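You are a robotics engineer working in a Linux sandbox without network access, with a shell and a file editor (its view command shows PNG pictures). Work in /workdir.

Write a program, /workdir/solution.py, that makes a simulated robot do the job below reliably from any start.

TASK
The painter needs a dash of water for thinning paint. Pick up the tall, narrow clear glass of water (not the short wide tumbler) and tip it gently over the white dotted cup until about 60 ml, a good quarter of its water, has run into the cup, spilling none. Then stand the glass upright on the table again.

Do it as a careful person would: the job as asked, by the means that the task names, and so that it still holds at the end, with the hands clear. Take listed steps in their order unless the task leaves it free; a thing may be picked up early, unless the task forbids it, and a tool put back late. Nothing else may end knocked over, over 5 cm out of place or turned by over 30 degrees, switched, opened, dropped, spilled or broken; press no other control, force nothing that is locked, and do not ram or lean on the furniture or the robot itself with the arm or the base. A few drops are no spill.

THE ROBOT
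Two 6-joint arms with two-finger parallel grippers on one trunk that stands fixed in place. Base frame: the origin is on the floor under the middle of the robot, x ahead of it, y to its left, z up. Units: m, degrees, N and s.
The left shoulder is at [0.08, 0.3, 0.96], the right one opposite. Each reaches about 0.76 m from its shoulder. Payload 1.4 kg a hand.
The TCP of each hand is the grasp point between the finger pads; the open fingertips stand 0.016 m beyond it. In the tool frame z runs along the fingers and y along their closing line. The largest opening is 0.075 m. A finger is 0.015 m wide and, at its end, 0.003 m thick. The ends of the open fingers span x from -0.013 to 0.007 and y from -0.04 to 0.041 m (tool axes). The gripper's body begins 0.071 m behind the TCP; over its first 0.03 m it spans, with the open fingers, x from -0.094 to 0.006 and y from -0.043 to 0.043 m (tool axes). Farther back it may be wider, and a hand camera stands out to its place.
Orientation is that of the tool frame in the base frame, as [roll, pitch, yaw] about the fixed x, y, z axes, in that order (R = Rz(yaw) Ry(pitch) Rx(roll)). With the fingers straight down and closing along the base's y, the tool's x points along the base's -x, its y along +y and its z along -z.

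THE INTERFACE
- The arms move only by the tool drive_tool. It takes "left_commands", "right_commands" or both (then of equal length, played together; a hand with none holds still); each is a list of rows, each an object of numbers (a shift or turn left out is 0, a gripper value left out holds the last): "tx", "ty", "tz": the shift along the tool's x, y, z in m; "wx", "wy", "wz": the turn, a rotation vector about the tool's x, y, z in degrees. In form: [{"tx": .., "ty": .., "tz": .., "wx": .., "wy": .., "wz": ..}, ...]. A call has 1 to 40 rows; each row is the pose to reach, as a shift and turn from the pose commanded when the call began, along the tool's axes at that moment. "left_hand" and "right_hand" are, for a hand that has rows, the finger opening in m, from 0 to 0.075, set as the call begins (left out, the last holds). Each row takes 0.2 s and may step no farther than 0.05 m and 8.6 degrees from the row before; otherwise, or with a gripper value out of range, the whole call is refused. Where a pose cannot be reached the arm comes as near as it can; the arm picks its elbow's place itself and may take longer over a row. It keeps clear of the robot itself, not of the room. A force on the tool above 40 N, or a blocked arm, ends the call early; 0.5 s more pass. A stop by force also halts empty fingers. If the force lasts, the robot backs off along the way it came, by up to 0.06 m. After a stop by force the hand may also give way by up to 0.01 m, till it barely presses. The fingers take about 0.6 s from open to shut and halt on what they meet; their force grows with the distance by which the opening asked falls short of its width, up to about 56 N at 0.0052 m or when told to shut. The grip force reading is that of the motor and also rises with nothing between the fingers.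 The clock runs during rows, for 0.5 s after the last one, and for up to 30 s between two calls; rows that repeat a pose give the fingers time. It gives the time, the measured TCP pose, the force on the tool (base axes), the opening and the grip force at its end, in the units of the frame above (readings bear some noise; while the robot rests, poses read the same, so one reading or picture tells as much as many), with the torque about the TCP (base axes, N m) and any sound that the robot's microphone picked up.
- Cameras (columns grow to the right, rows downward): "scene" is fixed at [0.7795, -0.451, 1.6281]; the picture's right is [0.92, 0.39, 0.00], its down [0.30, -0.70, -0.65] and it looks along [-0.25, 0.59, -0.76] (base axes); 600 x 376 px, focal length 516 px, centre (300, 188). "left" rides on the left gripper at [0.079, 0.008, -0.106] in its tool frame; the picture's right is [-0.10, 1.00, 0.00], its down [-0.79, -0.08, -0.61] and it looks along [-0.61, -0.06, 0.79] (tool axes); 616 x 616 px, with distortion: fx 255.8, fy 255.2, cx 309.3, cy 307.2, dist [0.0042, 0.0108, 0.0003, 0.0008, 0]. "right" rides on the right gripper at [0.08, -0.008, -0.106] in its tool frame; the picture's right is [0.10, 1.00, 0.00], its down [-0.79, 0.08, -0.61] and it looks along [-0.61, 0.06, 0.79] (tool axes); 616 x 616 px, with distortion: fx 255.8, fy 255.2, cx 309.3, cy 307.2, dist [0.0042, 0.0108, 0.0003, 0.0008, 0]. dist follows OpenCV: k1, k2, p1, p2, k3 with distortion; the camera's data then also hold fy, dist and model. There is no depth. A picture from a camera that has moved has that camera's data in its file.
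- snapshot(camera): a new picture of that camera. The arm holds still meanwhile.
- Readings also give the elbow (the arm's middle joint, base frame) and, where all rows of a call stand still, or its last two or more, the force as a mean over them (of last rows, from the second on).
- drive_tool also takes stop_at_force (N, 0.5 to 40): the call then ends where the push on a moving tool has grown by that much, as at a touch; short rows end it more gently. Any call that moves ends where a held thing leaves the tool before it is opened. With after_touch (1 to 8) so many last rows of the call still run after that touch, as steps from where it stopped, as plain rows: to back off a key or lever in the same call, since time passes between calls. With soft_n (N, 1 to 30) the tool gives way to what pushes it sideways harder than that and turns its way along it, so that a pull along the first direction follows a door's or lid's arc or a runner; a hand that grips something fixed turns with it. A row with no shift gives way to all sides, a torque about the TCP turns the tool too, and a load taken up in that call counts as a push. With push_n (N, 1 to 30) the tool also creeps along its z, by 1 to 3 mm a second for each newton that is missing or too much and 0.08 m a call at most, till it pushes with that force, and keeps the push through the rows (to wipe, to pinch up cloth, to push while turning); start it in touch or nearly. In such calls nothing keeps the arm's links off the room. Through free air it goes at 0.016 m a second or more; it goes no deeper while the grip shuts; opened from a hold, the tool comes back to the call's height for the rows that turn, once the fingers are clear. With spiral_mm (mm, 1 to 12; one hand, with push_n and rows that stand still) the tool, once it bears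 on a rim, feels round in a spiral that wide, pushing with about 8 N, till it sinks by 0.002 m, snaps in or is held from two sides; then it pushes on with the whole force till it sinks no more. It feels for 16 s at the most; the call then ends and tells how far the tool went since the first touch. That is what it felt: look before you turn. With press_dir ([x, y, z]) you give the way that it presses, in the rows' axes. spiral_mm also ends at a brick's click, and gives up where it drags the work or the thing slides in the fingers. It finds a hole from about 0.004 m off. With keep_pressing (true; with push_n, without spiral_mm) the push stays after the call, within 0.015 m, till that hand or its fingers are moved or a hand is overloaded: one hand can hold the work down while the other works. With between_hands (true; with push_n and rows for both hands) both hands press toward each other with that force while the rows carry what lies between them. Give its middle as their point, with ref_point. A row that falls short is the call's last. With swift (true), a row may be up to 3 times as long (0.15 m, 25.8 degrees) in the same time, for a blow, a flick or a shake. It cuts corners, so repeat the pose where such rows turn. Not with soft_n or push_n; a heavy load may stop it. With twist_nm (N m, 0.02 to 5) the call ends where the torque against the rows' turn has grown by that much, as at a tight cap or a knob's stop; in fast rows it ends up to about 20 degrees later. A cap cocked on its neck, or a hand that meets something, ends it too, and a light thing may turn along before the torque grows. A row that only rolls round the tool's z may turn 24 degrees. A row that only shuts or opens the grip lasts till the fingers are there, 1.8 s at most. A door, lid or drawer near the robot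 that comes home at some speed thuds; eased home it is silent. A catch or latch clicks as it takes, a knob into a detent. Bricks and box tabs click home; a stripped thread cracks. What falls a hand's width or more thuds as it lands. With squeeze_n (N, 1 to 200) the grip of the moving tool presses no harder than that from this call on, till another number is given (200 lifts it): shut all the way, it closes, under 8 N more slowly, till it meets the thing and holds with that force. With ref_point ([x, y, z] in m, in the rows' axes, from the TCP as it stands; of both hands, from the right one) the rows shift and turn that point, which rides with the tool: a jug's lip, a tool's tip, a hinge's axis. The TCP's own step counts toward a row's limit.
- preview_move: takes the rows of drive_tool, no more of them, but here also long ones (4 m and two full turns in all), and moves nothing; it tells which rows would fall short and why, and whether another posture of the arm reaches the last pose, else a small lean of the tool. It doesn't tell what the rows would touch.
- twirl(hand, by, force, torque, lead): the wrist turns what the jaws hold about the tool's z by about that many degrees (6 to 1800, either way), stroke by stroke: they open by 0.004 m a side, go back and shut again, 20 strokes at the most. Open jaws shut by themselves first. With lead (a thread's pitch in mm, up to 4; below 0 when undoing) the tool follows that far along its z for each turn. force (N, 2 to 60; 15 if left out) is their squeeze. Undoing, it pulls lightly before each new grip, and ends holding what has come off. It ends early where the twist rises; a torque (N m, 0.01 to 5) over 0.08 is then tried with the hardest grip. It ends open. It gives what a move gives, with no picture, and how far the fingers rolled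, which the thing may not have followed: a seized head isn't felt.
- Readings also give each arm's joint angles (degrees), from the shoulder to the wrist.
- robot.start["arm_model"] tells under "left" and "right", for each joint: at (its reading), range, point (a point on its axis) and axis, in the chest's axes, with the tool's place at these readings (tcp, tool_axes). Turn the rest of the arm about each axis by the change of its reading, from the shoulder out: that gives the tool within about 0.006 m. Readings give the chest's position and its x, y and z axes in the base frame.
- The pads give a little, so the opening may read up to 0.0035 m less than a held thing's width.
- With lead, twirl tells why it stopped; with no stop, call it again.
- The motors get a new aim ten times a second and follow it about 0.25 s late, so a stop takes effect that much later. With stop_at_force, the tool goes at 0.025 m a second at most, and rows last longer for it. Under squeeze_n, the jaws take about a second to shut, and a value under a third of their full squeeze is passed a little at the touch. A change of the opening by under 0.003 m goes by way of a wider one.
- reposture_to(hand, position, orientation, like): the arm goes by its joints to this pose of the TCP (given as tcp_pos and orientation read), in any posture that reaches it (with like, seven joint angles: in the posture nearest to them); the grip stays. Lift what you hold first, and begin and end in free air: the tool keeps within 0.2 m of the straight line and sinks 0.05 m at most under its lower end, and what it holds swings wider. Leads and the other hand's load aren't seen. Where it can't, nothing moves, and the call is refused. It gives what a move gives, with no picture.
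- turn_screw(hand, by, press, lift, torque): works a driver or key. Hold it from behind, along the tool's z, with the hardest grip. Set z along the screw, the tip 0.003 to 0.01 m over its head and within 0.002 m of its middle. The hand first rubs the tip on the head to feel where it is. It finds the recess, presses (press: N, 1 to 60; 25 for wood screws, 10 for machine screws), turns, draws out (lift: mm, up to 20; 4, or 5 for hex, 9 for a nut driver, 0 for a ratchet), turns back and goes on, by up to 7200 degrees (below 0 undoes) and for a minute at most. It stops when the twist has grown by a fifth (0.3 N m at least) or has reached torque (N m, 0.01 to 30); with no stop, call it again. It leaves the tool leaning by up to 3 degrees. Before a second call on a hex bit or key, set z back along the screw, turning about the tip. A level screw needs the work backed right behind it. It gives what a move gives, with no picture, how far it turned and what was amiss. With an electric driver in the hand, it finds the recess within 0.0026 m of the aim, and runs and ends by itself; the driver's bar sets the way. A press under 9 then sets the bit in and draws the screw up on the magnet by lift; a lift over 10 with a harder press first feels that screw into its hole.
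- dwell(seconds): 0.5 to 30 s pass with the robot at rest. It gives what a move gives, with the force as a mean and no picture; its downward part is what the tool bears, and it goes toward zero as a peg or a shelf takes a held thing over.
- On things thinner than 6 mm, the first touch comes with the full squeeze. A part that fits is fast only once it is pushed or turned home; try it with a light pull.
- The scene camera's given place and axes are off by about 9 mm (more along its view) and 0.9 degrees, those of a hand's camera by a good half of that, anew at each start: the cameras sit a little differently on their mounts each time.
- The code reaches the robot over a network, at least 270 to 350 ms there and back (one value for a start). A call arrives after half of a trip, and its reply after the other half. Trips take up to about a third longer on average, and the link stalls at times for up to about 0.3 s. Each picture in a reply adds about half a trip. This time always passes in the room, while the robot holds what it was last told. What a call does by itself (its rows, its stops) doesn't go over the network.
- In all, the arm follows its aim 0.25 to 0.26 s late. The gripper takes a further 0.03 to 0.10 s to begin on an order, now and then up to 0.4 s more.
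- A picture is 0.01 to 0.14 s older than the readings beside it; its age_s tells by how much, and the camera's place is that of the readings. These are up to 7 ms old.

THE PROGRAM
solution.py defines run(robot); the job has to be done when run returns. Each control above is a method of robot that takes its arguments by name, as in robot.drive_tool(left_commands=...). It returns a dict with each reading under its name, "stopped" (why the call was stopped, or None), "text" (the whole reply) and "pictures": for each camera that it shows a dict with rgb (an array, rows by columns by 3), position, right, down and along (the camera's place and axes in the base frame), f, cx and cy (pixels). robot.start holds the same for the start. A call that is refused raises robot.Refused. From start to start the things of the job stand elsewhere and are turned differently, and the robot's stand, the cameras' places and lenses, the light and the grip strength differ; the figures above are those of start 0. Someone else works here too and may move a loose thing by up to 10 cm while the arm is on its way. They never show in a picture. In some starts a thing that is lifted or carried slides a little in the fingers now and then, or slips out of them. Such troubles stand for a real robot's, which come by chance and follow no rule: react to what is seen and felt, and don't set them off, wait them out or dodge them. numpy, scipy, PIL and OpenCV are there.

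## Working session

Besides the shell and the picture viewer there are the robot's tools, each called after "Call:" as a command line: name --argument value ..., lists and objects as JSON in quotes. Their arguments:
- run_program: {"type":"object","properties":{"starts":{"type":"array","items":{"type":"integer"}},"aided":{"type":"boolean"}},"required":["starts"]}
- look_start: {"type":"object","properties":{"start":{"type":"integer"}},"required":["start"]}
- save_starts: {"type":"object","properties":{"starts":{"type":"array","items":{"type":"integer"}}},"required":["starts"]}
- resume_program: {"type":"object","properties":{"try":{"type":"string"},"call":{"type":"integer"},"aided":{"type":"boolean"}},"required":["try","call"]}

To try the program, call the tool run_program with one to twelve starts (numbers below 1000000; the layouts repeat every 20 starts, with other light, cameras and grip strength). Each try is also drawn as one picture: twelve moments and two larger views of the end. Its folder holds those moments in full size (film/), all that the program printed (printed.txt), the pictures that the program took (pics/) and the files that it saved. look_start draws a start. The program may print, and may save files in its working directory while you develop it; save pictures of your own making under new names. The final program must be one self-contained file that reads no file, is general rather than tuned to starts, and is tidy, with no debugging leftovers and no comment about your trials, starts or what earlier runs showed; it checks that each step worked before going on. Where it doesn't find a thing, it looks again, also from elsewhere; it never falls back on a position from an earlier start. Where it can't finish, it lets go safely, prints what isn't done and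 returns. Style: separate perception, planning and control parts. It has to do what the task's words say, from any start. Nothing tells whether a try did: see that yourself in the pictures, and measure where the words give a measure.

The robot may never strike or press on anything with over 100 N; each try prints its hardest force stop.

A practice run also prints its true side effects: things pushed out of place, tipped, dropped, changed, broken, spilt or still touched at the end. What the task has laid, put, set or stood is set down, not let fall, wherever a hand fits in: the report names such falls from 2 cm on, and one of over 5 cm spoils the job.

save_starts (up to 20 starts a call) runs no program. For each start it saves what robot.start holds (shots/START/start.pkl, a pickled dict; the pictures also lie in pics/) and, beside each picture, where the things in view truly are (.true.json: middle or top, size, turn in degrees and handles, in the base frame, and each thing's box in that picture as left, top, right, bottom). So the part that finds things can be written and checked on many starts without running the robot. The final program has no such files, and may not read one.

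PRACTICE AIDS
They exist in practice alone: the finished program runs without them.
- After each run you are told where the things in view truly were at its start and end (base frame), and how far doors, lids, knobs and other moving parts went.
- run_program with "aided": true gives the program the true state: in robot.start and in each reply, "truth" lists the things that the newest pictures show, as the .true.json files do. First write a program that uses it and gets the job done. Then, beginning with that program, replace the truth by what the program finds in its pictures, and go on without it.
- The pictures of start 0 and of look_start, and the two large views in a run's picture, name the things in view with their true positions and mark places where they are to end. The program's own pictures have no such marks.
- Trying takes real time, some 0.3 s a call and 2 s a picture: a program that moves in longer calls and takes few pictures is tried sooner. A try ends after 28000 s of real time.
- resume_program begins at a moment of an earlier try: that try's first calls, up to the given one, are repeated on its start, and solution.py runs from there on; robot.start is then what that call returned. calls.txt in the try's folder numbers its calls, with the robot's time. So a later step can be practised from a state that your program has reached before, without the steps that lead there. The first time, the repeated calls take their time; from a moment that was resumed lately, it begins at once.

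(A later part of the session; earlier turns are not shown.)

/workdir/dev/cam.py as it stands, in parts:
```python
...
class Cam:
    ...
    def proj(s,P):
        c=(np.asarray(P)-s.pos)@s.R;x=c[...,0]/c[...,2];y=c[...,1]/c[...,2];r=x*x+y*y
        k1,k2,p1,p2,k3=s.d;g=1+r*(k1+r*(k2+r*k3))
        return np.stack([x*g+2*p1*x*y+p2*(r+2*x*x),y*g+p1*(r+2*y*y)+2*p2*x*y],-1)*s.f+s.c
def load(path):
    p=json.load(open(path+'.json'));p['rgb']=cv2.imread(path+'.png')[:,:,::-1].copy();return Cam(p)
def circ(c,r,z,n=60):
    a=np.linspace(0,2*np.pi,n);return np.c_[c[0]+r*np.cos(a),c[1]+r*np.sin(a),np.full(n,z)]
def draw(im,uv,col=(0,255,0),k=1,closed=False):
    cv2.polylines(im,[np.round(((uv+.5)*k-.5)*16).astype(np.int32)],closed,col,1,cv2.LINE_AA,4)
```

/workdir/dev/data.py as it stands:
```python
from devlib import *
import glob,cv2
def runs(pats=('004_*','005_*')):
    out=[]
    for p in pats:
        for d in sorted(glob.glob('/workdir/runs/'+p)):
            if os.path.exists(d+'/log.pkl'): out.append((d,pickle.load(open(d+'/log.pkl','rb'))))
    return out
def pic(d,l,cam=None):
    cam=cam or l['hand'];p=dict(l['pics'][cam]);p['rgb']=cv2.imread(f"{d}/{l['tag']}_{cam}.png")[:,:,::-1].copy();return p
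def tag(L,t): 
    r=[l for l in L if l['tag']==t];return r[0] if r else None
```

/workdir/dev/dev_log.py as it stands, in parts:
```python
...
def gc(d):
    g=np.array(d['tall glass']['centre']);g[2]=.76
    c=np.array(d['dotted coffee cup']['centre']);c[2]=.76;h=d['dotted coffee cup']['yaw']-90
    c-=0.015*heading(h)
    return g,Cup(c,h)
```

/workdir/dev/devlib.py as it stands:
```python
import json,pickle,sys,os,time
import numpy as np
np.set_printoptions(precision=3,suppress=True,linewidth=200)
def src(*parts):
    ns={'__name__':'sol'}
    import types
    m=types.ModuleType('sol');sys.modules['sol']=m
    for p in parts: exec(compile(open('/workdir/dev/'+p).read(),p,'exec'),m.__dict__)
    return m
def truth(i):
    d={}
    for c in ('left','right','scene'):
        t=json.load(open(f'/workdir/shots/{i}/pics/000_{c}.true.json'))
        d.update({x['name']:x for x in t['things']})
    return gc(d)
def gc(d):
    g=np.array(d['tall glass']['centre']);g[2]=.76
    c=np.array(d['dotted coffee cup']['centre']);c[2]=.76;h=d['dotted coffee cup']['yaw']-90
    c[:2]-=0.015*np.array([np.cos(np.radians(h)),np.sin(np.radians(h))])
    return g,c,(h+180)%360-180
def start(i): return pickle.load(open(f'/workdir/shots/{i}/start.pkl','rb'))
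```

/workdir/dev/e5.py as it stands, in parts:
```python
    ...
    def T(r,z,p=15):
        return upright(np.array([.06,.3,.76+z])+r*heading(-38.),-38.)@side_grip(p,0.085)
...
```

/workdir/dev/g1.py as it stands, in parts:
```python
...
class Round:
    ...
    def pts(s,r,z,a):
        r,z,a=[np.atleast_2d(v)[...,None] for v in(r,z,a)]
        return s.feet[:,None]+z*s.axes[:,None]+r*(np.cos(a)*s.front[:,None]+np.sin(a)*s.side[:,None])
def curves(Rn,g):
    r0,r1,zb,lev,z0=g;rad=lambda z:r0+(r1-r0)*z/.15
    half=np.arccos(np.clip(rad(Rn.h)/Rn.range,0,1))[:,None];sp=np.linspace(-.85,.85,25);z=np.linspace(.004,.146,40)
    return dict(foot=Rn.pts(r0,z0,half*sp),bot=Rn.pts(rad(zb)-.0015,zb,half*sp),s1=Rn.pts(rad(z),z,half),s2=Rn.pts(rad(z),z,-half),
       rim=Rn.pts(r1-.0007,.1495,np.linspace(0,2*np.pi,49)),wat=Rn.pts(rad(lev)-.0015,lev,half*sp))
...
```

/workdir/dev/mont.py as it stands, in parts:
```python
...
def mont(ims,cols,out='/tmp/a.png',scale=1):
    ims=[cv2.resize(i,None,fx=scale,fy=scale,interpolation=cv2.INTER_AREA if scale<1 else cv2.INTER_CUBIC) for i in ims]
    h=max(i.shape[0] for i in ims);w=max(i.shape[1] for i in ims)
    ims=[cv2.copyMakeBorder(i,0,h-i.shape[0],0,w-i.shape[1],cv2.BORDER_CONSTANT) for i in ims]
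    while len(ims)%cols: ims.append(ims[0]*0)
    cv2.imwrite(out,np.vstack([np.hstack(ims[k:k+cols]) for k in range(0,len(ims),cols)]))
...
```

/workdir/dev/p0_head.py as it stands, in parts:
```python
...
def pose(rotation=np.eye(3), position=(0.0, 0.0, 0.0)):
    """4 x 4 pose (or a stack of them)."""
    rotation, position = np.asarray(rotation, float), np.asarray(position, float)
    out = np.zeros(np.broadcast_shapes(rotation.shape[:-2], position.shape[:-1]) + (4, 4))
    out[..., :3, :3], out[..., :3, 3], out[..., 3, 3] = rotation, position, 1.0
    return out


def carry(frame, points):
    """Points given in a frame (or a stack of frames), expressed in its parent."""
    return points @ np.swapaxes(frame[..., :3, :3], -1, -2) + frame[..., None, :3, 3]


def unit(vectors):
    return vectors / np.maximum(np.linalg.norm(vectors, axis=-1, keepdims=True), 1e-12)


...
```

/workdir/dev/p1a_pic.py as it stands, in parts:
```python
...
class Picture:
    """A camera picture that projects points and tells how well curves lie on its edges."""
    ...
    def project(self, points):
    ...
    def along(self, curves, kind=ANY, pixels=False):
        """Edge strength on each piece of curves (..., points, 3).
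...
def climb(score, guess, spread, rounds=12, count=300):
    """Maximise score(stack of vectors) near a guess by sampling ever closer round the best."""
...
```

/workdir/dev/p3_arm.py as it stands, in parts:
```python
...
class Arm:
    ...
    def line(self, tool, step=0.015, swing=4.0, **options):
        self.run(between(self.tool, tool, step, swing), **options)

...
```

View /tmp/a.png

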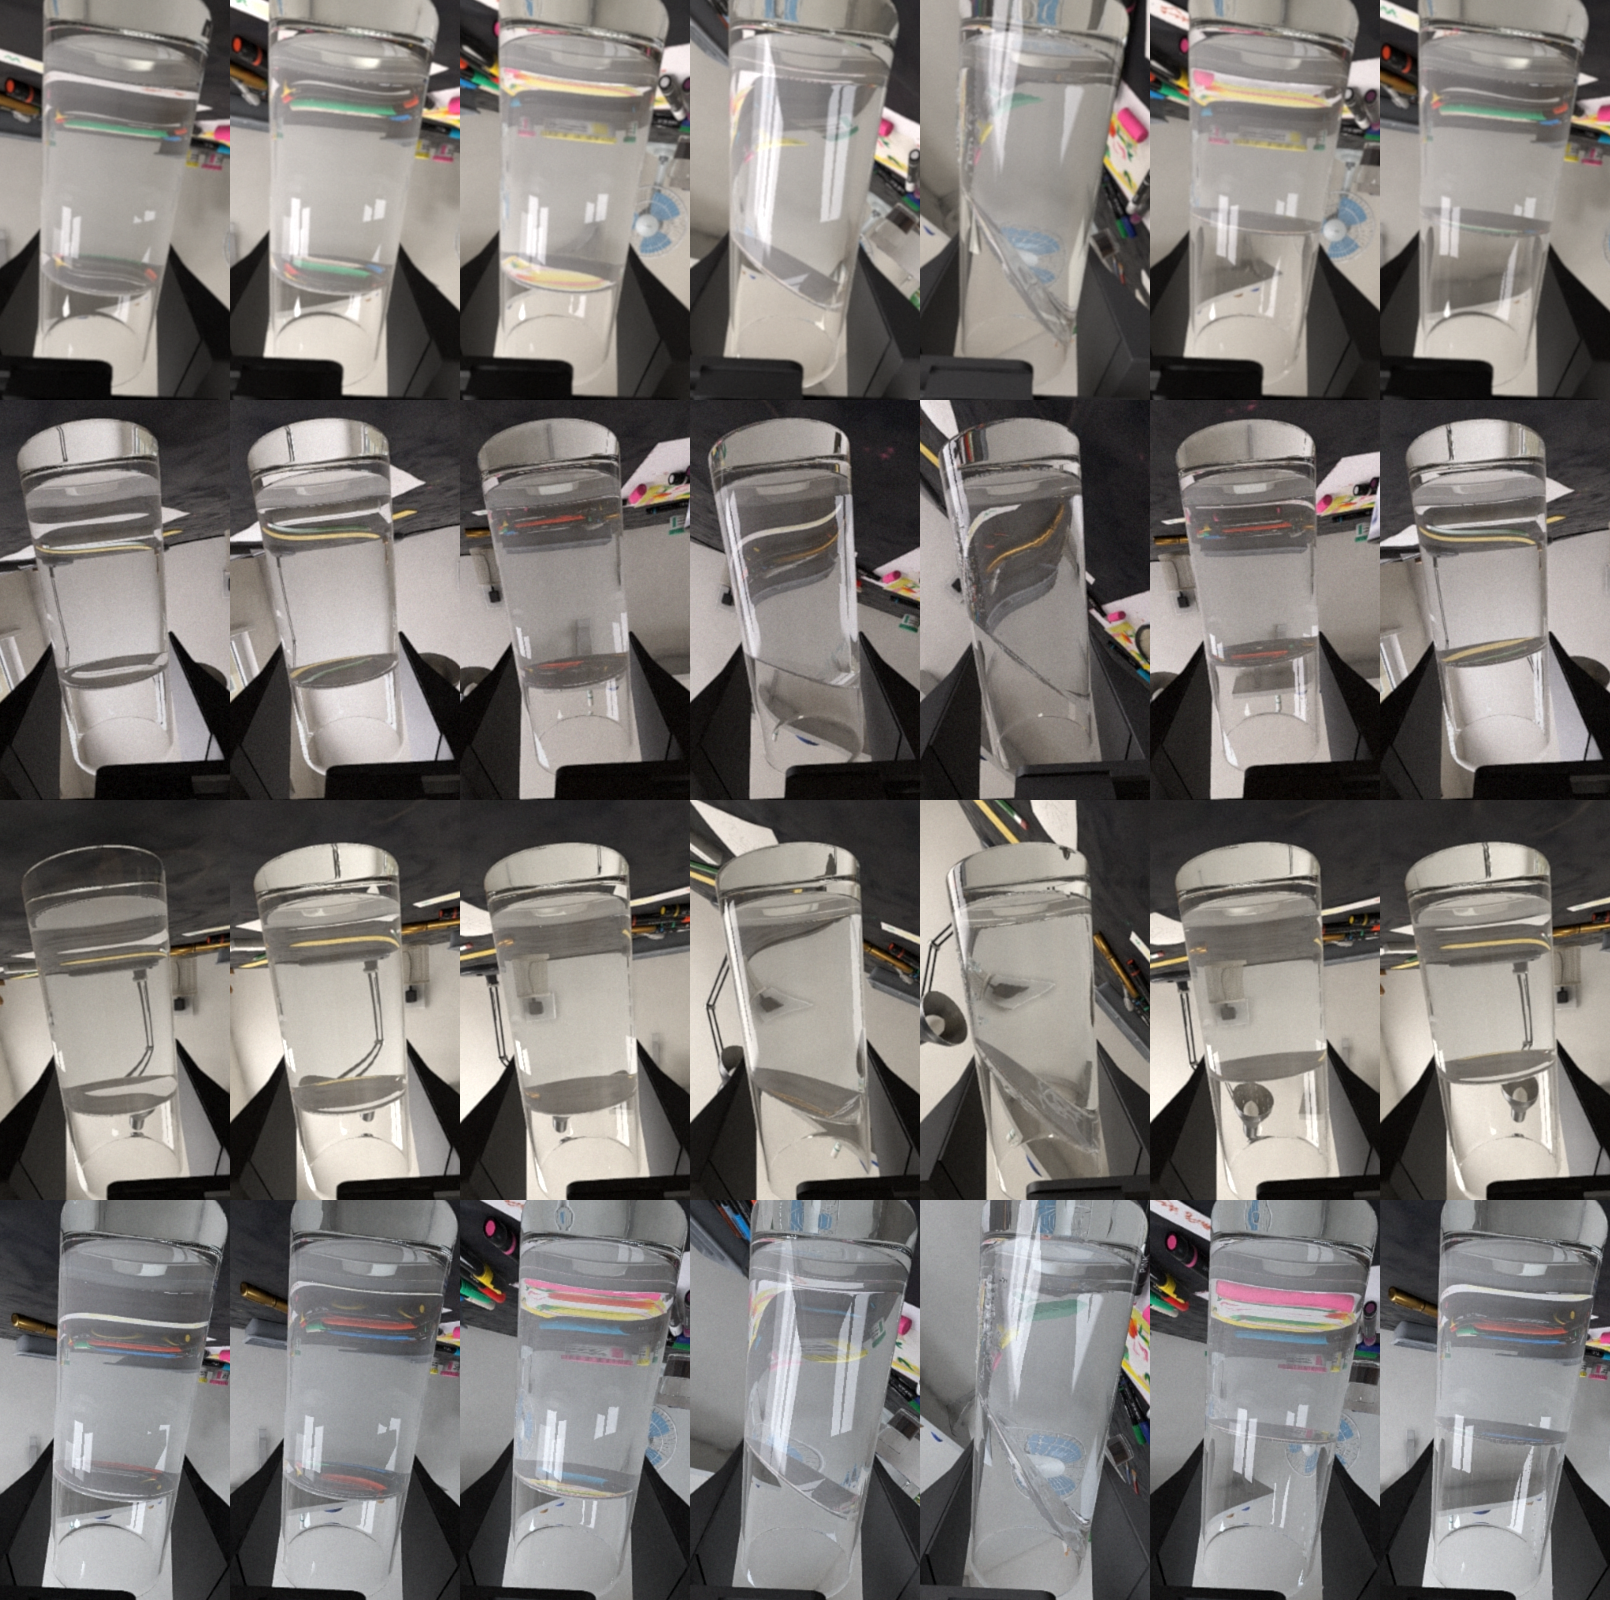

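```bash
cd /workdir/dev; cat > g2.py <<'E'
from data import *;from mont import *;from cam import draw
import g1;globals().update({k:v for k,v in g1.__dict__.items() if not k.startswith('__')})
g=np.array([.0297,.0316,.0137,.0969,.0005])
def placeG(P,G,x):
    Rm=Rotation.from_rotvec(x[:,:3],degrees=True).as_matrix();Rg=G[:3,:3]
    v=Rg.T@(G[:3,3]-P.position);v=v*[1,1,0]*(1+x[:,3:4])+[0,0,1]*(v[2]+x[:,4:5])
    return Round(P.position+(Rg@Rm@v[...,None])[...,0],(Rg@Rm)[:,:,2],P.position)
def sc2(P,Rn,wat):
    c=curves(Rn,g);v={k:P.along(c[k]).mean(1) for k in c}
    half=np.arccos(.03/Rn.range)[:,None]*np.linspace(-.85,.85,25)
    neg=P.along(Rn.pts(.0297,-.0065,half)).mean(1)
    return (v['foot']+.6*v['bot']+v['s1']+v['s2']+1.2*v['rim']+wat*.6*v['wat']-.5*neg)/(4.8+.6*wat)
if __name__=='__main__':
  out={};ims=[]
  for d,L in R:
    X=[l['X'] for l in L if 'X' in l]
    for l in L:
        t=l['tag']
        if l['hand'] not in l['pics']:continue
        P=Picture(pic(d,l))
        if t in('far','pre','near','at','grip','away'):
            if 'tall glass' not in l['truth']: continue
            foot=np.array(l['truth']['tall glass']['centre']);foot[2]=.76;G=pose(position=foot)
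        else: G=l['tool']@np.linalg.inv(X[0])
        wat=t in('far','pre','near','at')
        rs=np.random.default_rng(1);Z=rs.normal(size=(20000,5))*[3,3,3,.05,.008];v=sc2(P,placeG(P,G,Z),wat)
        b=max((climb(lambda x:sc2(P,placeG(P,G,x),wat),Z[i],[.7,.7,.7,.015,.003]) for i in np.argsort(-v)[:8]),key=lambda r:r[1])
        Rn=placeG(P,G,b[0][None]);half=np.arccos(.03/Rn.range)[:,None]*np.linspace(-.85,.85,25)
        zs=np.arange(-.012,.03,.0005)
        prof=np.array([[P.along(Rn.pts(.0297,z,half),k).mean() for z in zs] for k in range(3)])
        Ti=np.linalg.inv(l['tool']);ft=carry(Ti,Rn.feet)[0];ax=Ti[:3,:3]@Rn.axes[0]
        out[d,t]=dict(foot=Rn.feet[0],axis=Rn.axes[0],score=b[1],prof=prof)
        print(d[-2:],t,b[1].round(2),((ft+.082*ax)*1000).round(1),np.degrees([np.arctan2(-ax[2],-ax[0]),np.arcsin(ax[1])]).round(1))
  pickle.dump(out,open('g2.pkl','wb'))
E
time python g2.py | paste - - | column -t -s$'\t'
```

```text
bash: column: command not found

real	5m17.756s
user	4m46.622s
sys	0m34.010s
```

```bash
cd /workdir/dev; ls g2.pkl; cat > z2.py <<'E'
from data import *
S=src('p0_head.py')
out=pickle.load(open('g2.pkl','rb'))
for d,L in runs():
    print(d[-2:],L[0]['hand'],round(np.degrees(np.arcsin(-L[0]['plan'][1][2,2]))))
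    s=''
    for l in L:
        o=out.get((d,l['tag']))
        if not o or l['tag'] in('far','pre','near','away'):continue
        Ti=np.linalg.inv(l['tool']);ft=S.carry(Ti,o['foot'][None])[0];ax=Ti[:3,:3]@o['axis']
        s+=f" {l['tag']} {o['score']:.2f} {','.join(map(str,((ft+.082*ax)*1000).round().astype(int)))} {','.join(map(str,np.degrees([np.arctan2(-ax[2],-ax[0]),np.arcsin(ax[1])]).round(1)))} |"
    print(s)
E
python z2.py
```

```text
g2.pkl
20 right 15
 at 0.55 13,-7,2 14.5,-2.3 | grip 0.56 14,-7,2 14.7,-1.4 | lift 0.54 15,-7,3 15.3,-0.3 | t0 0.52 15,-7,2 15.1,-0.6 | t30 0.49 16,-6,2 14.8,-0.3 | t44 0.46 15,-7,2 14.8,-0.3 | t55 0.45 15,-5,3 16.3,-1.1 | t70 0.44 16,-5,3 16.1,-0.7 | b0 0.50 15,-7,2 15.0,-0.2 | back 0.52 15,-7,3 14.8,-0.2 | down 0.53 15,-6,2 14.5,-0.2 |
22 left 20
 at 0.53 6,3,14 17.4,4.1 | grip 0.56 6,-1,13 17.3,0.9 | lift 0.56 7,-2,13 17.1,0.9 | t0 0.50 6,0,15 17.3,1.7 | t30 0.55 6,-1,13 17.5,0.7 | t44 0.50 6,-2,13 16.8,0.9 | t55 0.49 7,-1,15 21.8,0.4 | t70 0.49 5,-2,13 16.7,0.7 | b0 0.50 6,0,16 17.6,-0.3 | back 0.56 6,-1,15 17.7,-1.0 | down 0.55 6,-1,15 17.7,-1.0 |
25 left 20
 at 0.53 -2,1,3 19.0,1.8 | grip 0.53 -2,1,2 19.0,1.7 | lift 0.54 -1,1,2 19.5,0.8 | t0 0.55 -1,1,2 19.8,0.8 | t30 0.54 -1,2,4 20.7,0.1 | t44 0.48 -1,1,3 20.4,-0.2 | t55 0.46 0,1,4 21.0,-0.1 | t70 0.47 0,0,4 21.9,-0.1 | b0 0.54 -1,1,2 19.8,0.6 | back 0.55 1,2,2 19.4,0.3 | down 0.54 -1,1,2 19.3,0.4 |
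21 right 15
 at 0.53 -3,10,4 16.0,-2.7 | grip 0.57 -3,6,3 15.8,-0.6 | lift 0.54 -2,6,4 15.5,-0.5 | t0 0.52 -3,6,3 16.3,-0.5 | t30 0.53 -2,6,3 16.2,-0.4 |
24 left 20
 at 0.57 -9,-7,-4 21.6,1.1 | grip 0.57 -9,-1,-5 21.3,0.6 | lift 0.54 -7,-1,-6 22.3,0.4 | t0 0.56 -7,-1,-5 22.6,0.7 | t30 0.49 -7,-2,-5 22.0,0.6 | t44 0.49 -6,-1,-6 22.3,0.1 | t55 0.45 -6,-1,-6 23.2,0.3 | t70 0.46 -6,-2,-6 22.9,0.1 | b0 0.55 -6,-1,-5 22.6,0.3 | back 0.56 -7,-1,-6 22.6,0.1 | down 0.58 -7,-1,-7 22.5,0.1 |
26 right 5
 at 0.50 -5,8,0 8.8,-3.1 | grip 0.53 -4,1,-1 9.0,-1.2 |
29 right 20
 at 0.54 13,-2,-1 17.5,-1.6 | grip 0.56 14,2,-1 18.0,-0.6 | lift 0.56 14,1,-1 18.1,-0.5 | t0 0.54 13,1,-1 18.2,-0.6 | t30 0.52 13,1,-1 17.8,-0.5 | t44 0.50 13,1,-1 17.9,-0.8 | t55 0.47 13,2,-1 18.9,-0.9 | t70 0.49 13,2,0 20.0,-1.1 | b0 0.53 14,1,-1 18.1,-0.6 | back 0.55 14,1,-1 18.0,-0.5 | down 0.55 14,1,-1 17.8,-0.5 |
31 right 20
 at 0.54 -2,4,-2 22.0,5.2 | grip 0.56 -3,0,-3 22.1,1.1 | lift 0.55 -3,0,-3 22.1,1.1 | t0 0.54 -3,0,-3 22.5,1.1 | t30 0.56 -4,0,-4 22.2,1.0 | t44 0.53 -4,0,-3 22.0,0.9 | t55 0.49 -5,0,-4 21.6,1.0 | t70 0.48 -4,0,-2 23.7,-0.0 | b0 0.54 -3,0,-4 22.4,1.1 | back 0.54 -3,0,-4 22.4,0.9 | down 0.56 -3,0,-2 21.8,1.0 |
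35 right 20
 at 0.51 -4,4,2 20.0,-0.2 | grip 0.56 -5,5,-1 20.7,-0.7 | lift 0.29 12,5,-6 16.1,0.3 | t0 0.30 12,5,-6 16.1,0.6 | t30 0.27 34,6,1 15.0,-0.7 | t44 0.34 44,6,6 8.2,1.6 | t55 0.31 32,6,1 14.1,-0.4 | t70 0.30 34,6,1 14.9,-0.5 | b0 0.33 2,3,-5 11.4,-0.2 | back 0.31 -10,3,-3 14.9,-1.6 |
38 left 15
 at 0.55 -15,-5,-10 18.2,2.9 | grip 0.55 -14,1,-12 18.0,0.5 |
```

```bash
cd /workdir/dev; python -c "import matplotlib; print(matplotlib.__version__)"; cat > z3.py <<'E'
from data import *;from mont import *
out=pickle.load(open('g2.pkl','rb'))
rows=[]
for tags in (('far',),('pre','near','away'),('at',),('lift','t0','t30','t44','t55','b0','back')):
    pr=np.array([o['prof'] for (d,t),o in out.items() if t in tags and o['score']>.4])
    ims=[]
    for k in range(3):
        im=np.full((300,520,3),255,np.uint8)
        for z in range(-10,30,5): cv2.line(im,((z+12)*12,0),((z+12)*12,300),(200,200,200));cv2.putText(im,str(z),((z+12)*12,290),0,.4,(0,0,0))
        cv2.line(im,(0,150),(520,150),(200,200,200))
        for p in pr[:,k]: cv2.polylines(im,[np.c_[np.arange(len(p))*6,150-140*p].astype(np.int32)],0,(255,180,120))
        p=pr[:,k].mean(0);cv2.polylines(im,[np.c_[np.arange(len(p))*6,150-140*p].astype(np.int32)],0,(0,0,255),2)
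        cv2.putText(im,tags[0]+' '+['any','step','line'][k],(5,15),0,.5,(0,0,0));rows.append(im)
mont(rows,3)
print({d[-2:]+t:round(o['score'],2) for (d,t),o in out.items() if t in('far','pre','near','away')})
E
python z3.py
```

```text
{'20far': np.float32(0.33), '20pre': np.float32(0.53), '20near': np.float32(0.53), '20away': np.float32(0.53), '22far': np.float32(0.45), '22pre': np.float32(0.51), '22near': np.float32(0.48), '22away': np.float32(0.54), '25far': np.float32(0.48), '25pre': np.float32(0.52), '25near': np.float32(0.54), '25away': np.float32(0.53), '21far': np.float32(0.36), '21pre': np.float32(0.47), '21near': np.float32(0.5), '24far': np.float32(0.53), '24pre': np.float32(0.55), '24near': np.float32(0.55), '24away': np.float32(0.53), '26far': np.float32(0.26), '26pre': np.float32(0.46), '26near': np.float32(0.46), '29far': np.float32(0.45), '29pre': np.float32(0.54), '29near': np.float32(0.53), '29away': np.float32(0.53), '31far': np.float32(0.51), '31pre': np.float32(0.51), '31near': np.float32(0.55), '31away': np.float32(0.52), '35far': np.float32(0.53), '35pre': np.float32(0.49), '35near': np.float32(0.5), '38far': np.float32(0.5), '38pre': np.float32(0.54), '38near': np.float32(0.55)}Traceback (most recent call last):
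  File "<string>", line 1, in <module>
    import matplotlib; print(matplotlib.__version__)
    ^^^^^^^^^^^^^^^^^
ModuleNotFoundError: No module named 'matplotlib'
```

View /tmp/a.png

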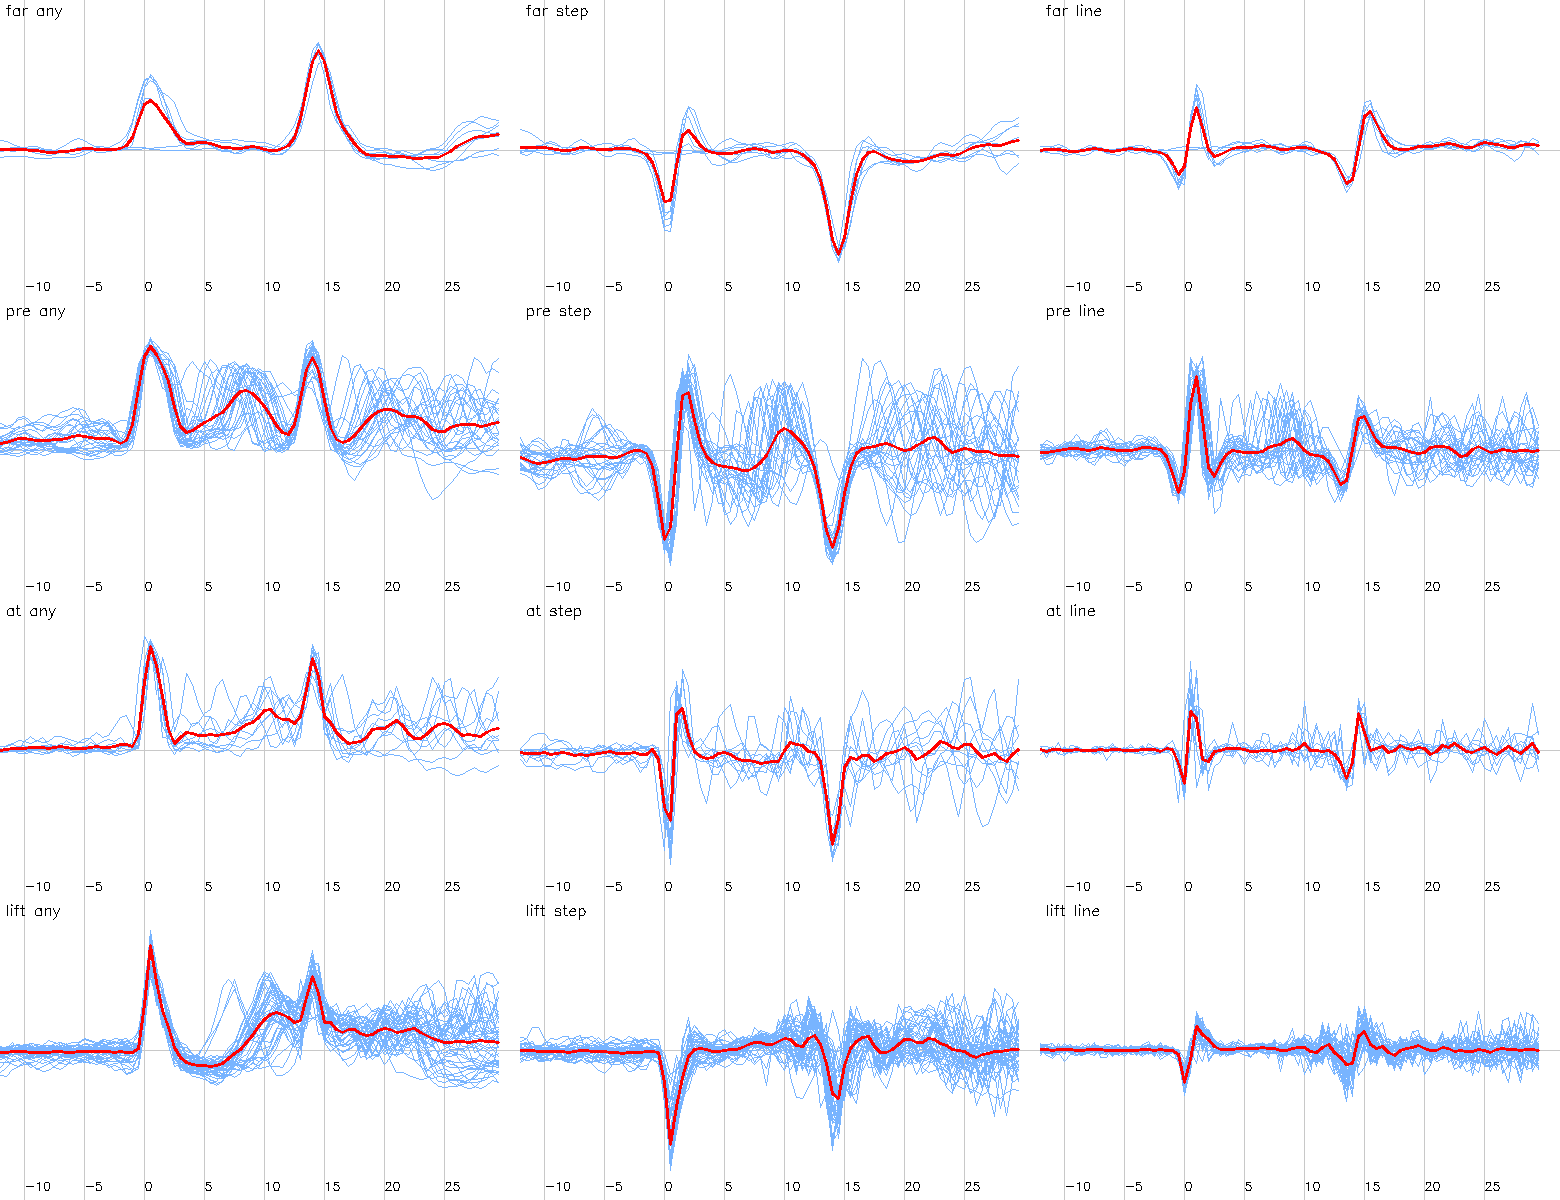

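```bash
cd /workdir/dev; cat > w1.py <<'E'
from data import *;from mont import *;from cam import draw
import io,contextlib
with contextlib.redirect_stdout(io.StringIO()): import g1
globals().update({k:v for k,v in g1.__dict__.items() if not k.startswith('__')})
out=pickle.load(open('g2.pkl','rb'))
rad=lambda z:.0297+(.0316-.0297)*z/.15
def water(Rn,lev,ups,dr=.0015):
    a=np.arccos(.03/Rn.range)[:,None]*np.linspace(-.88,.88,41)
    u=np.stack([ups@Rn.front[0],ups@Rn.side[0],ups@Rn.axes[0]],1)
    sl=-(u[:,:1]*np.cos(a)+u[:,1:2]*np.sin(a))/u[:,2:]
    z=lev[:,None]+sl*(rad(lev[:,None])-dr);z=lev[:,None]+sl*(rad(z)-dr)
    return Rn.pts(rad(z)-dr,z,a)
def truetilt(t):
    h=t['foot_top_z'][1]-t['foot_top_z'][0];th=np.linspace(25,89,641);return th[np.argmin(abs(.15*np.cos(np.radians(th))+.0605*np.sin(np.radians(th))-h))] if t['tilt']>30 else t['tilt']
if __name__=='__main__':
  ims=[]
  for d,L in R:
    X=[l['X'] for l in L if 'X' in l]
    if d[-2:] in('35','26','38'):continue
    l=tag(L,'at');up_tool=l['tool'][:3,:3].T@out[d,'at']['axis'];E=l['tool'][:3,:3]@up_tool
    s=d[-2:]
    for l in L:
        t=l['tag']
        if t not in('near','t0','t30','t44','t55','b0','back','away'):continue
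        o=out[d,t];P=Picture(pic(d,l));Rn=Round(o['foot'][None],o['axis'][None],P.position)
        # prior up: rotate with the tool, corrected at 'at'
        T0=tag(L,'at')['tool'][:3,:3];T=l['tool'][:3,:3]
        up=T@T0.T@(T0@T.T@np.array([0,0,1.])) if 0 else E
        if t in('near','away'): up=o['axis']
        e1=unit(np.cross(up,Rn.front[0]));e2=np.cross(up,e1)
        f=lambda x:water(Rn,x[:,0],unit(up+np.radians(x[:,1:2])*e1+np.radians(x[:,2:3])*e2))
        def sc(x): return P.along(f(x)).mean(1)-.004*(x[:,1:]**2).sum(1)/2
        l0,sp=(.0969,.0015) if t[0] in 'nt' else (.076,.008)
        rs=np.random.default_rng(1);Z=rs.normal(size=(6000,3))*[sp,2,2]+[l0,0,0];v=sc(Z)
        b=max((climb(sc,Z[i],[.001,.7,.7],8,150) for i in np.argsort(-v)[:5]),key=lambda r:r[1])
        u=unit(up+np.radians(b[0][1])*e1+np.radians(b[0][2])*e2);tl=np.degrees(np.arccos(min(1,u@o['axis'])))
        tt=l['truth'].get('tall glass')
        s+=f" {t} {b[0][0]*1000:.1f} {tl:.1f}/{truetilt(tt) if tt else -1:.1f} ({b[0][1]:.1f},{b[0][2]:.1f}) {b[1]:.2f}|"
        if t in('t30','t44','t55','b0'):
            im=cv2.resize(P.rgb[:,:,::-1].astype(np.uint8),None,fx=2,fy=2);c=P.project(f(b[0][None])[0])
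            for p in c[::3]: cv2.circle(im,tuple(((p+.5)*2-.5).round().astype(int).tolist()),1,(0,255,0),-1)
            ims.append(im[400:820,420:820])
    l=tag(L,'t70');print(s,'PEAK',l and truetilt(l['truth']['tall glass']),l and l['truth']['tall glass']['tilt'])
  mont([i for k,i in enumerate(ims) if k!=12][:16],4)
E
time python w1.py
```

```text
20 near 95.9 2.8/0.0 (2.8,0.2) 0.27| t0 96.6 2.0/2.0 (-0.1,-2.2) 0.65| t30 97.7 30.8/25.0 (-0.9,-1.2) 0.50| t44 96.4 47.4/25.0 (1.7,-2.1) 0.39| t55 96.1 53.8/42.0 (-2.1,-2.5) 0.45| b0 71.0 2.3/2.0 (0.1,-1.2) 0.48| back 69.7 3.3/2.0 (1.3,-1.2) 0.31| away 70.0 1.0/0.0 (-0.5,0.9) 0.49| PEAK 61.4 72
22 near 97.4 0.9/0.0 (0.3,-0.9) 0.57| t0 98.3 1.2/2.0 (-1.7,-3.2) 0.56| t30 97.1 26.0/28.0 (-3.9,-2.7) 0.49| t44 97.9 41.2/25.0 (-2.9,-2.2) 0.32| t55 99.3 48.3/34.3 (-4.1,-0.2) 0.32| b0 88.4 2.9/3.0 (-1.3,-2.6) 0.48| back 88.3 5.1/5.0 (-0.3,-1.6) 0.61| away 87.3 0.7/0.0 (0.5,-0.6) 0.62| PEAK 55.400000000000006 67
25 near 97.9 2.0/0.0 (0.2,-2.0) 0.50| t0 96.1 2.0/1.0 (-0.4,0.4) 0.55| t30 100.1 27.8/29.0 (-0.8,-3.2) 0.42| t44 98.2 40.6/25.0 (-1.9,-0.4) 0.46| t55 97.6 49.5/37.3 (-3.9,-2.1) 0.45| b0 82.8 2.3/2.0 (1.0,-2.5) 0.52| back 82.2 4.2/1.0 (-2.6,-1.9) 0.58| away 82.3 1.2/0.0 (-0.0,-1.2) 0.65| PEAK 57.9 69
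21 near 96.4 1.0/0.0 (0.1,-1.0) 0.53| t0 94.9 1.3/2.0 (-1.1,-0.6) 0.62| t30 93.6 29.6/25.0 (-1.5,-0.2) 0.45| PEAK None None
24 near 96.1 3.2/0.0 (-3.2,-0.4) 0.58| t0 97.3 1.0/2.0 (0.7,-1.1) 0.54| t30 95.6 27.6/29.0 (-2.4,1.1) 0.52| t44 97.1 41.1/25.0 (-1.8,0.2) 0.58| t55 93.6 52.6/32.5 (-1.6,-1.1) 0.51| b0 78.0 3.4/1.0 (1.5,2.0) 0.50| back 78.9 0.6/1.0 (0.1,-0.8) 0.59| away 79.3 1.2/0.0 (0.2,-1.1) 0.67| PEAK 55.400000000000006 70
29 near 97.6 1.3/0.0 (-0.7,-1.2) 0.19| t0 97.6 2.0/2.0 (-1.4,-2.1) 0.56| t30 96.4 28.2/25.0 (-3.6,-1.3) 0.45| t44 94.3 47.1/25.0 (1.5,1.0) 0.39| t55 98.4 54.1/35.9 (-2.4,-4.5) 0.35| b0 73.6 4.3/3.0 (1.9,-1.6) 0.34| back 73.8 1.8/2.0 (0.6,-0.4) 0.36| away 72.9 0.5/0.0 (0.3,0.4) 0.54| PEAK 57.300000000000004 71
31 near 98.4 2.9/0.0 (-1.0,-2.7) 0.47| t0 98.5 3.8/2.0 (0.4,-2.0) 0.63| t30 98.0 28.3/28.0 (-0.7,-1.5) 0.67| t44 98.2 41.6/25.0 (-0.1,1.0) 0.38| t55 98.5 50.7/27.5 (-2.2,1.4) 0.43| b0 86.5 3.9/3.0 (-0.5,-0.6) 0.56| back 86.0 5.5/4.0 (-0.8,-2.2) 0.63| away 82.2 6.2/0.0 (0.3,-6.2) 0.64| PEAK 53.400000000000006 68
real	0m28.509s
user	0m25.919s
sys	0m2.821s
```

View /tmp/a.png

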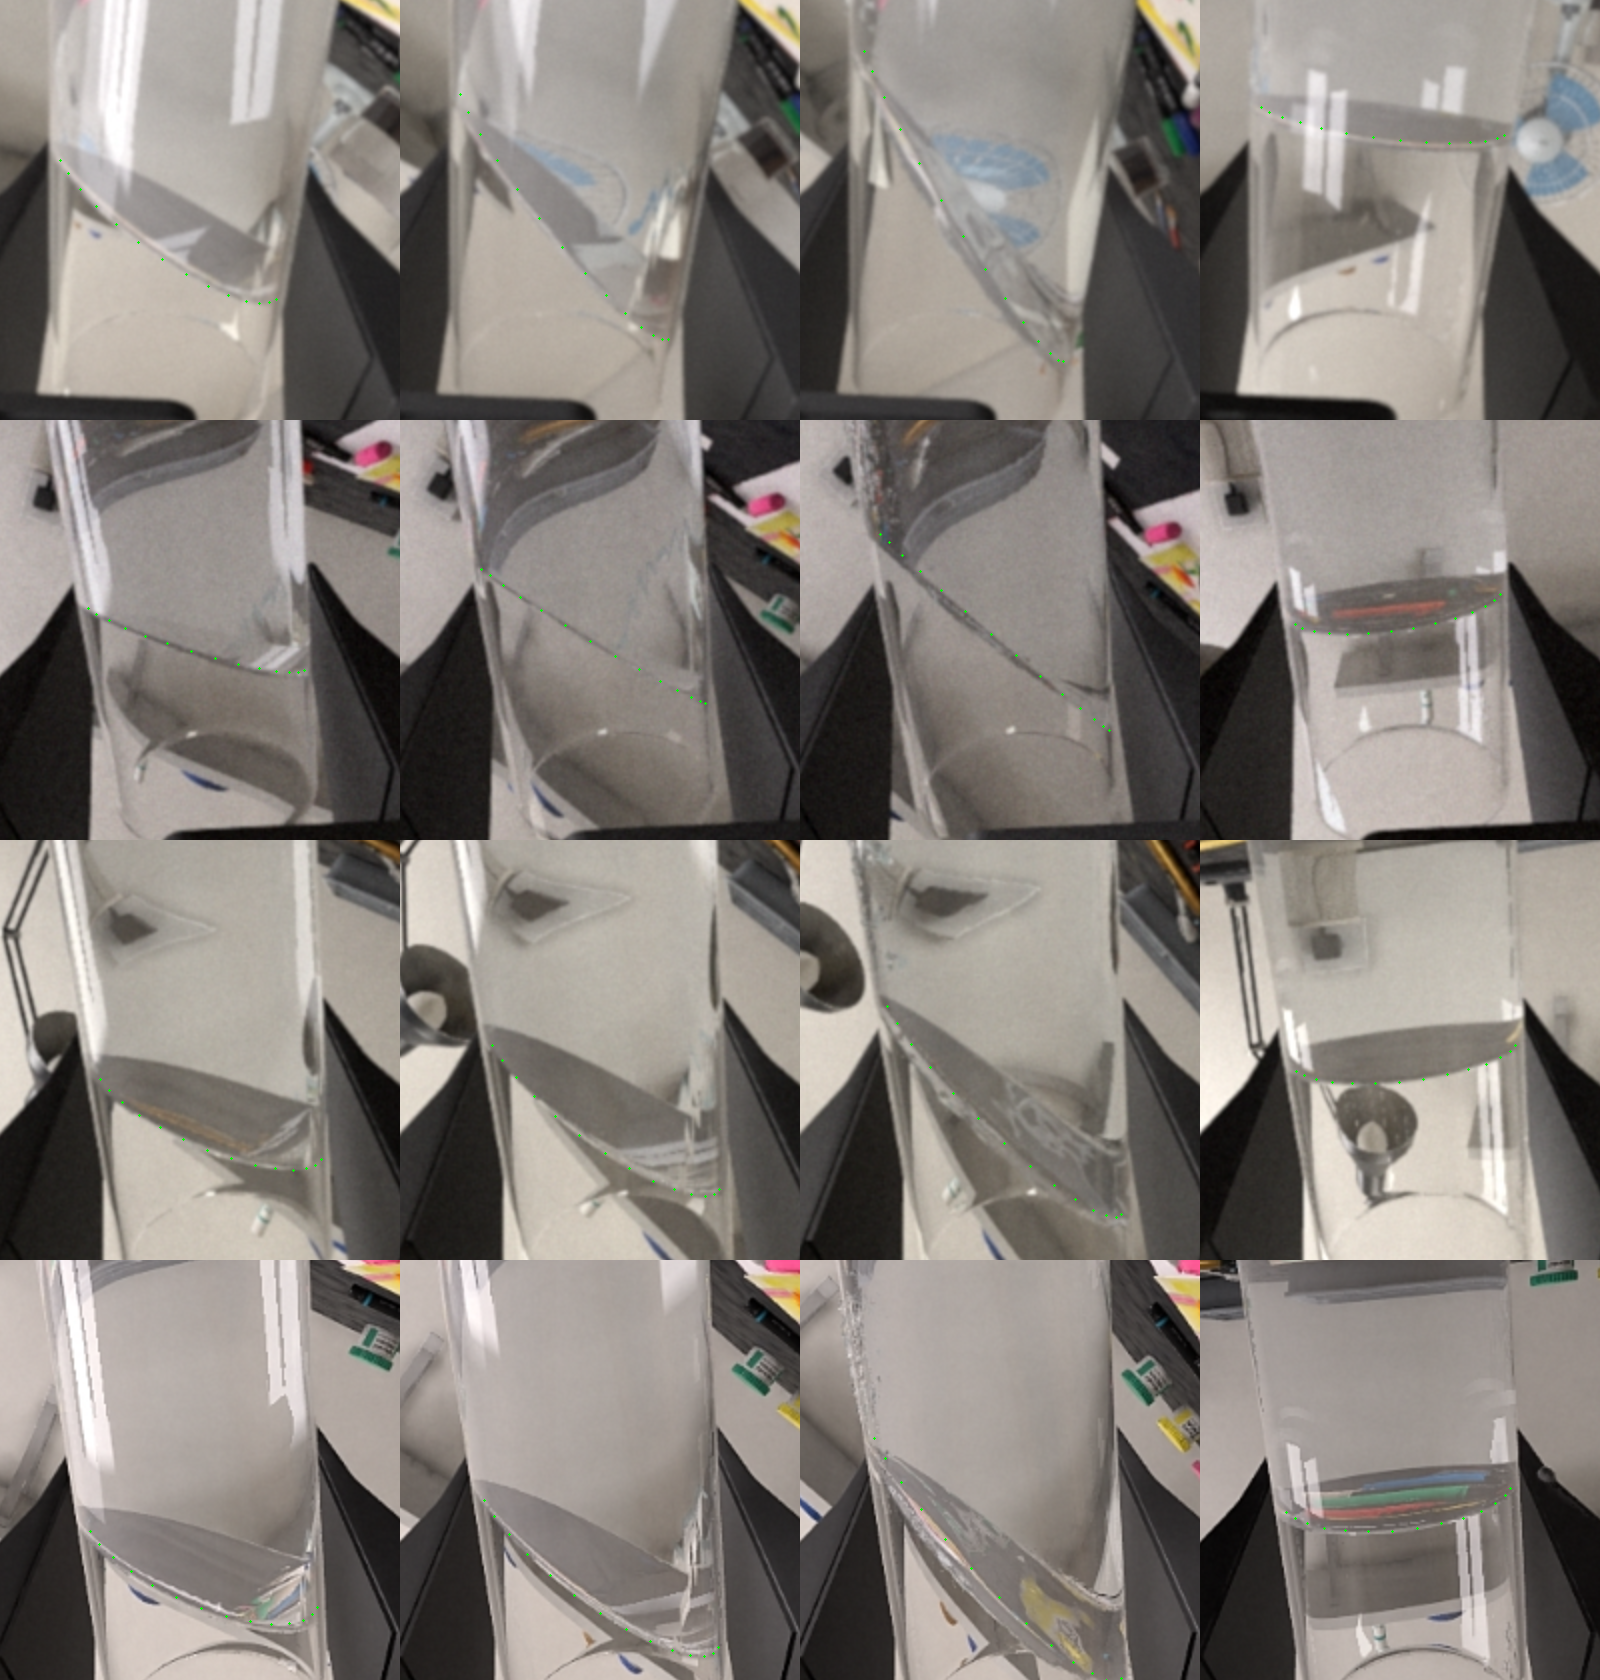

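```bash
cd /workdir/dev; cat > z4.py <<'E'
from data import *
S=src('p0_head.py')
out=pickle.load(open('g2.pkl','rb'))
for d,L in runs():
    if not tag(L,'t70') or d[-2:]=='35':continue
    ups=[out[d,t]['axis'] for t in('pre','near','at','away')]
    print(d[-2:],L[0]['hand'],'ups',[np.degrees(u[:2]).round(1).tolist() for u in ups],L[0]['plan'][2:4])
    ax=S.unit(np.mean([tag(L,t)['tool'][:3,:3].T@out[d,t]['axis'] for t in('lift','t0','t30','t44')],0))
    s=''
    for t in('lift','t0','t30','t44','t55','t70','b0','back'):
        l=tag(L,t);a=l['tool'][:3,:3]@ax;tt=l['truth'].get('tall glass',{}).get('tilt')
        s+=f" {t} {np.degrees(np.arccos(a[2])):.1f} {np.degrees(np.arccos(a@ups[2])):.1f} [{tt}]"
    print(s)
E
python z4.py
```

```text
20 right ups [[1.4, -2.0], [1.5, -1.9], [1.8, -1.8], [1.3, -2.0]] (np.float64(127.6215824418621), -90)
 lift 1.3 1.2 [1] t0 0.9 1.7 [2] t30 29.1 31.6 [32] t44 43.1 45.6 [46] t55 54.1 56.6 [57] t70 69.4 71.9 [72] b0 1.4 1.4 [2] back 0.7 1.8 [2]
22 left ups [[4.8, 1.4], [5.3, 1.1], [4.9, 0.9], [5.1, 0.7]] (np.float64(69.18823677782441), -70)
 lift 3.4 2.5 [3] t0 3.0 2.2 [2] t30 32.3 29.5 [28] t44 46.3 43.5 [42] t55 56.8 54.1 [52] t70 72.0 69.3 [67] b0 3.8 1.3 [3] back 4.1 2.5 [5]
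25 left ups [[2.5, 0.6], [2.4, 0.8], [1.9, 1.0], [2.5, 0.5]] (np.float64(74.05811702341751), -90)
 lift 0.4 1.8 [1] t0 0.3 2.0 [1] t30 30.5 29.0 [29] t44 44.5 43.0 [43] t55 55.4 53.9 [54] t70 70.8 69.3 [69] b0 1.0 1.6 [2] back 0.6 2.0 [1]
24 left ups [[0.1, 1.1], [-0.3, 1.3], [-0.4, 1.6], [-0.2, 1.3]] (np.float64(96.75782926930185), -90)
 lift 2.1 0.7 [0] t0 2.1 2.2 [2] t30 31.4 29.7 [29] t44 44.8 43.2 [43] t55 55.9 54.3 [54] t70 71.4 69.8 [70] b0 1.5 1.5 [1] back 1.9 0.5 [1]
29 right ups [[2.7, -0.4], [2.9, -0.4], [3.1, -0.2], [2.7, -0.5]] (np.float64(133.16546347971857), -90)
 lift 2.3 0.9 [1] t0 2.2 1.5 [2] t30 29.4 31.5 [31] t44 43.6 45.9 [46] t55 54.4 56.6 [56] t70 69.6 71.8 [71] b0 3.0 1.9 [3] back 2.2 1.2 [2]
31 right ups [[-4.4, 3.0], [-3.5, 3.8], [-4.3, 3.2], [-4.1, 3.4]] (np.float64(81.28757078443697), -70)
 lift 2.7 3.7 [4] t0 2.6 2.9 [2] t30 30.7 28.2 [28] t44 44.7 42.1 [42] t55 55.5 52.9 [52] t70 70.8 68.2 [68] b0 2.4 3.3 [3] back 1.9 4.3 [4]
```

```bash
cd /workdir/dev; cat > z1.py <<'E'
from data import *;from mont import *;from cam import *
S=src('p0_head.py','p1a_pic.py')
ims=[]
for d,L in runs():
  if not tag(L,'t70') or d[-2:]=='35':continue
  g,c,h=gc(L[0]['truth'])
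  for t in ('t0','t30','t44','t55'):
    l=tag(L,t);p=pic(d,l);P=Cam(p);im=p['rgb'][:,:,::-1].copy()
    draw(im,P.proj(circ(c,.049,.836)));draw(im,P.proj(circ(c,.03,.76)))
    ims.append(im[40:616,200:616])
mont(ims,8,scale=.55)
E
python z1.py
```

```text
(no output)
```

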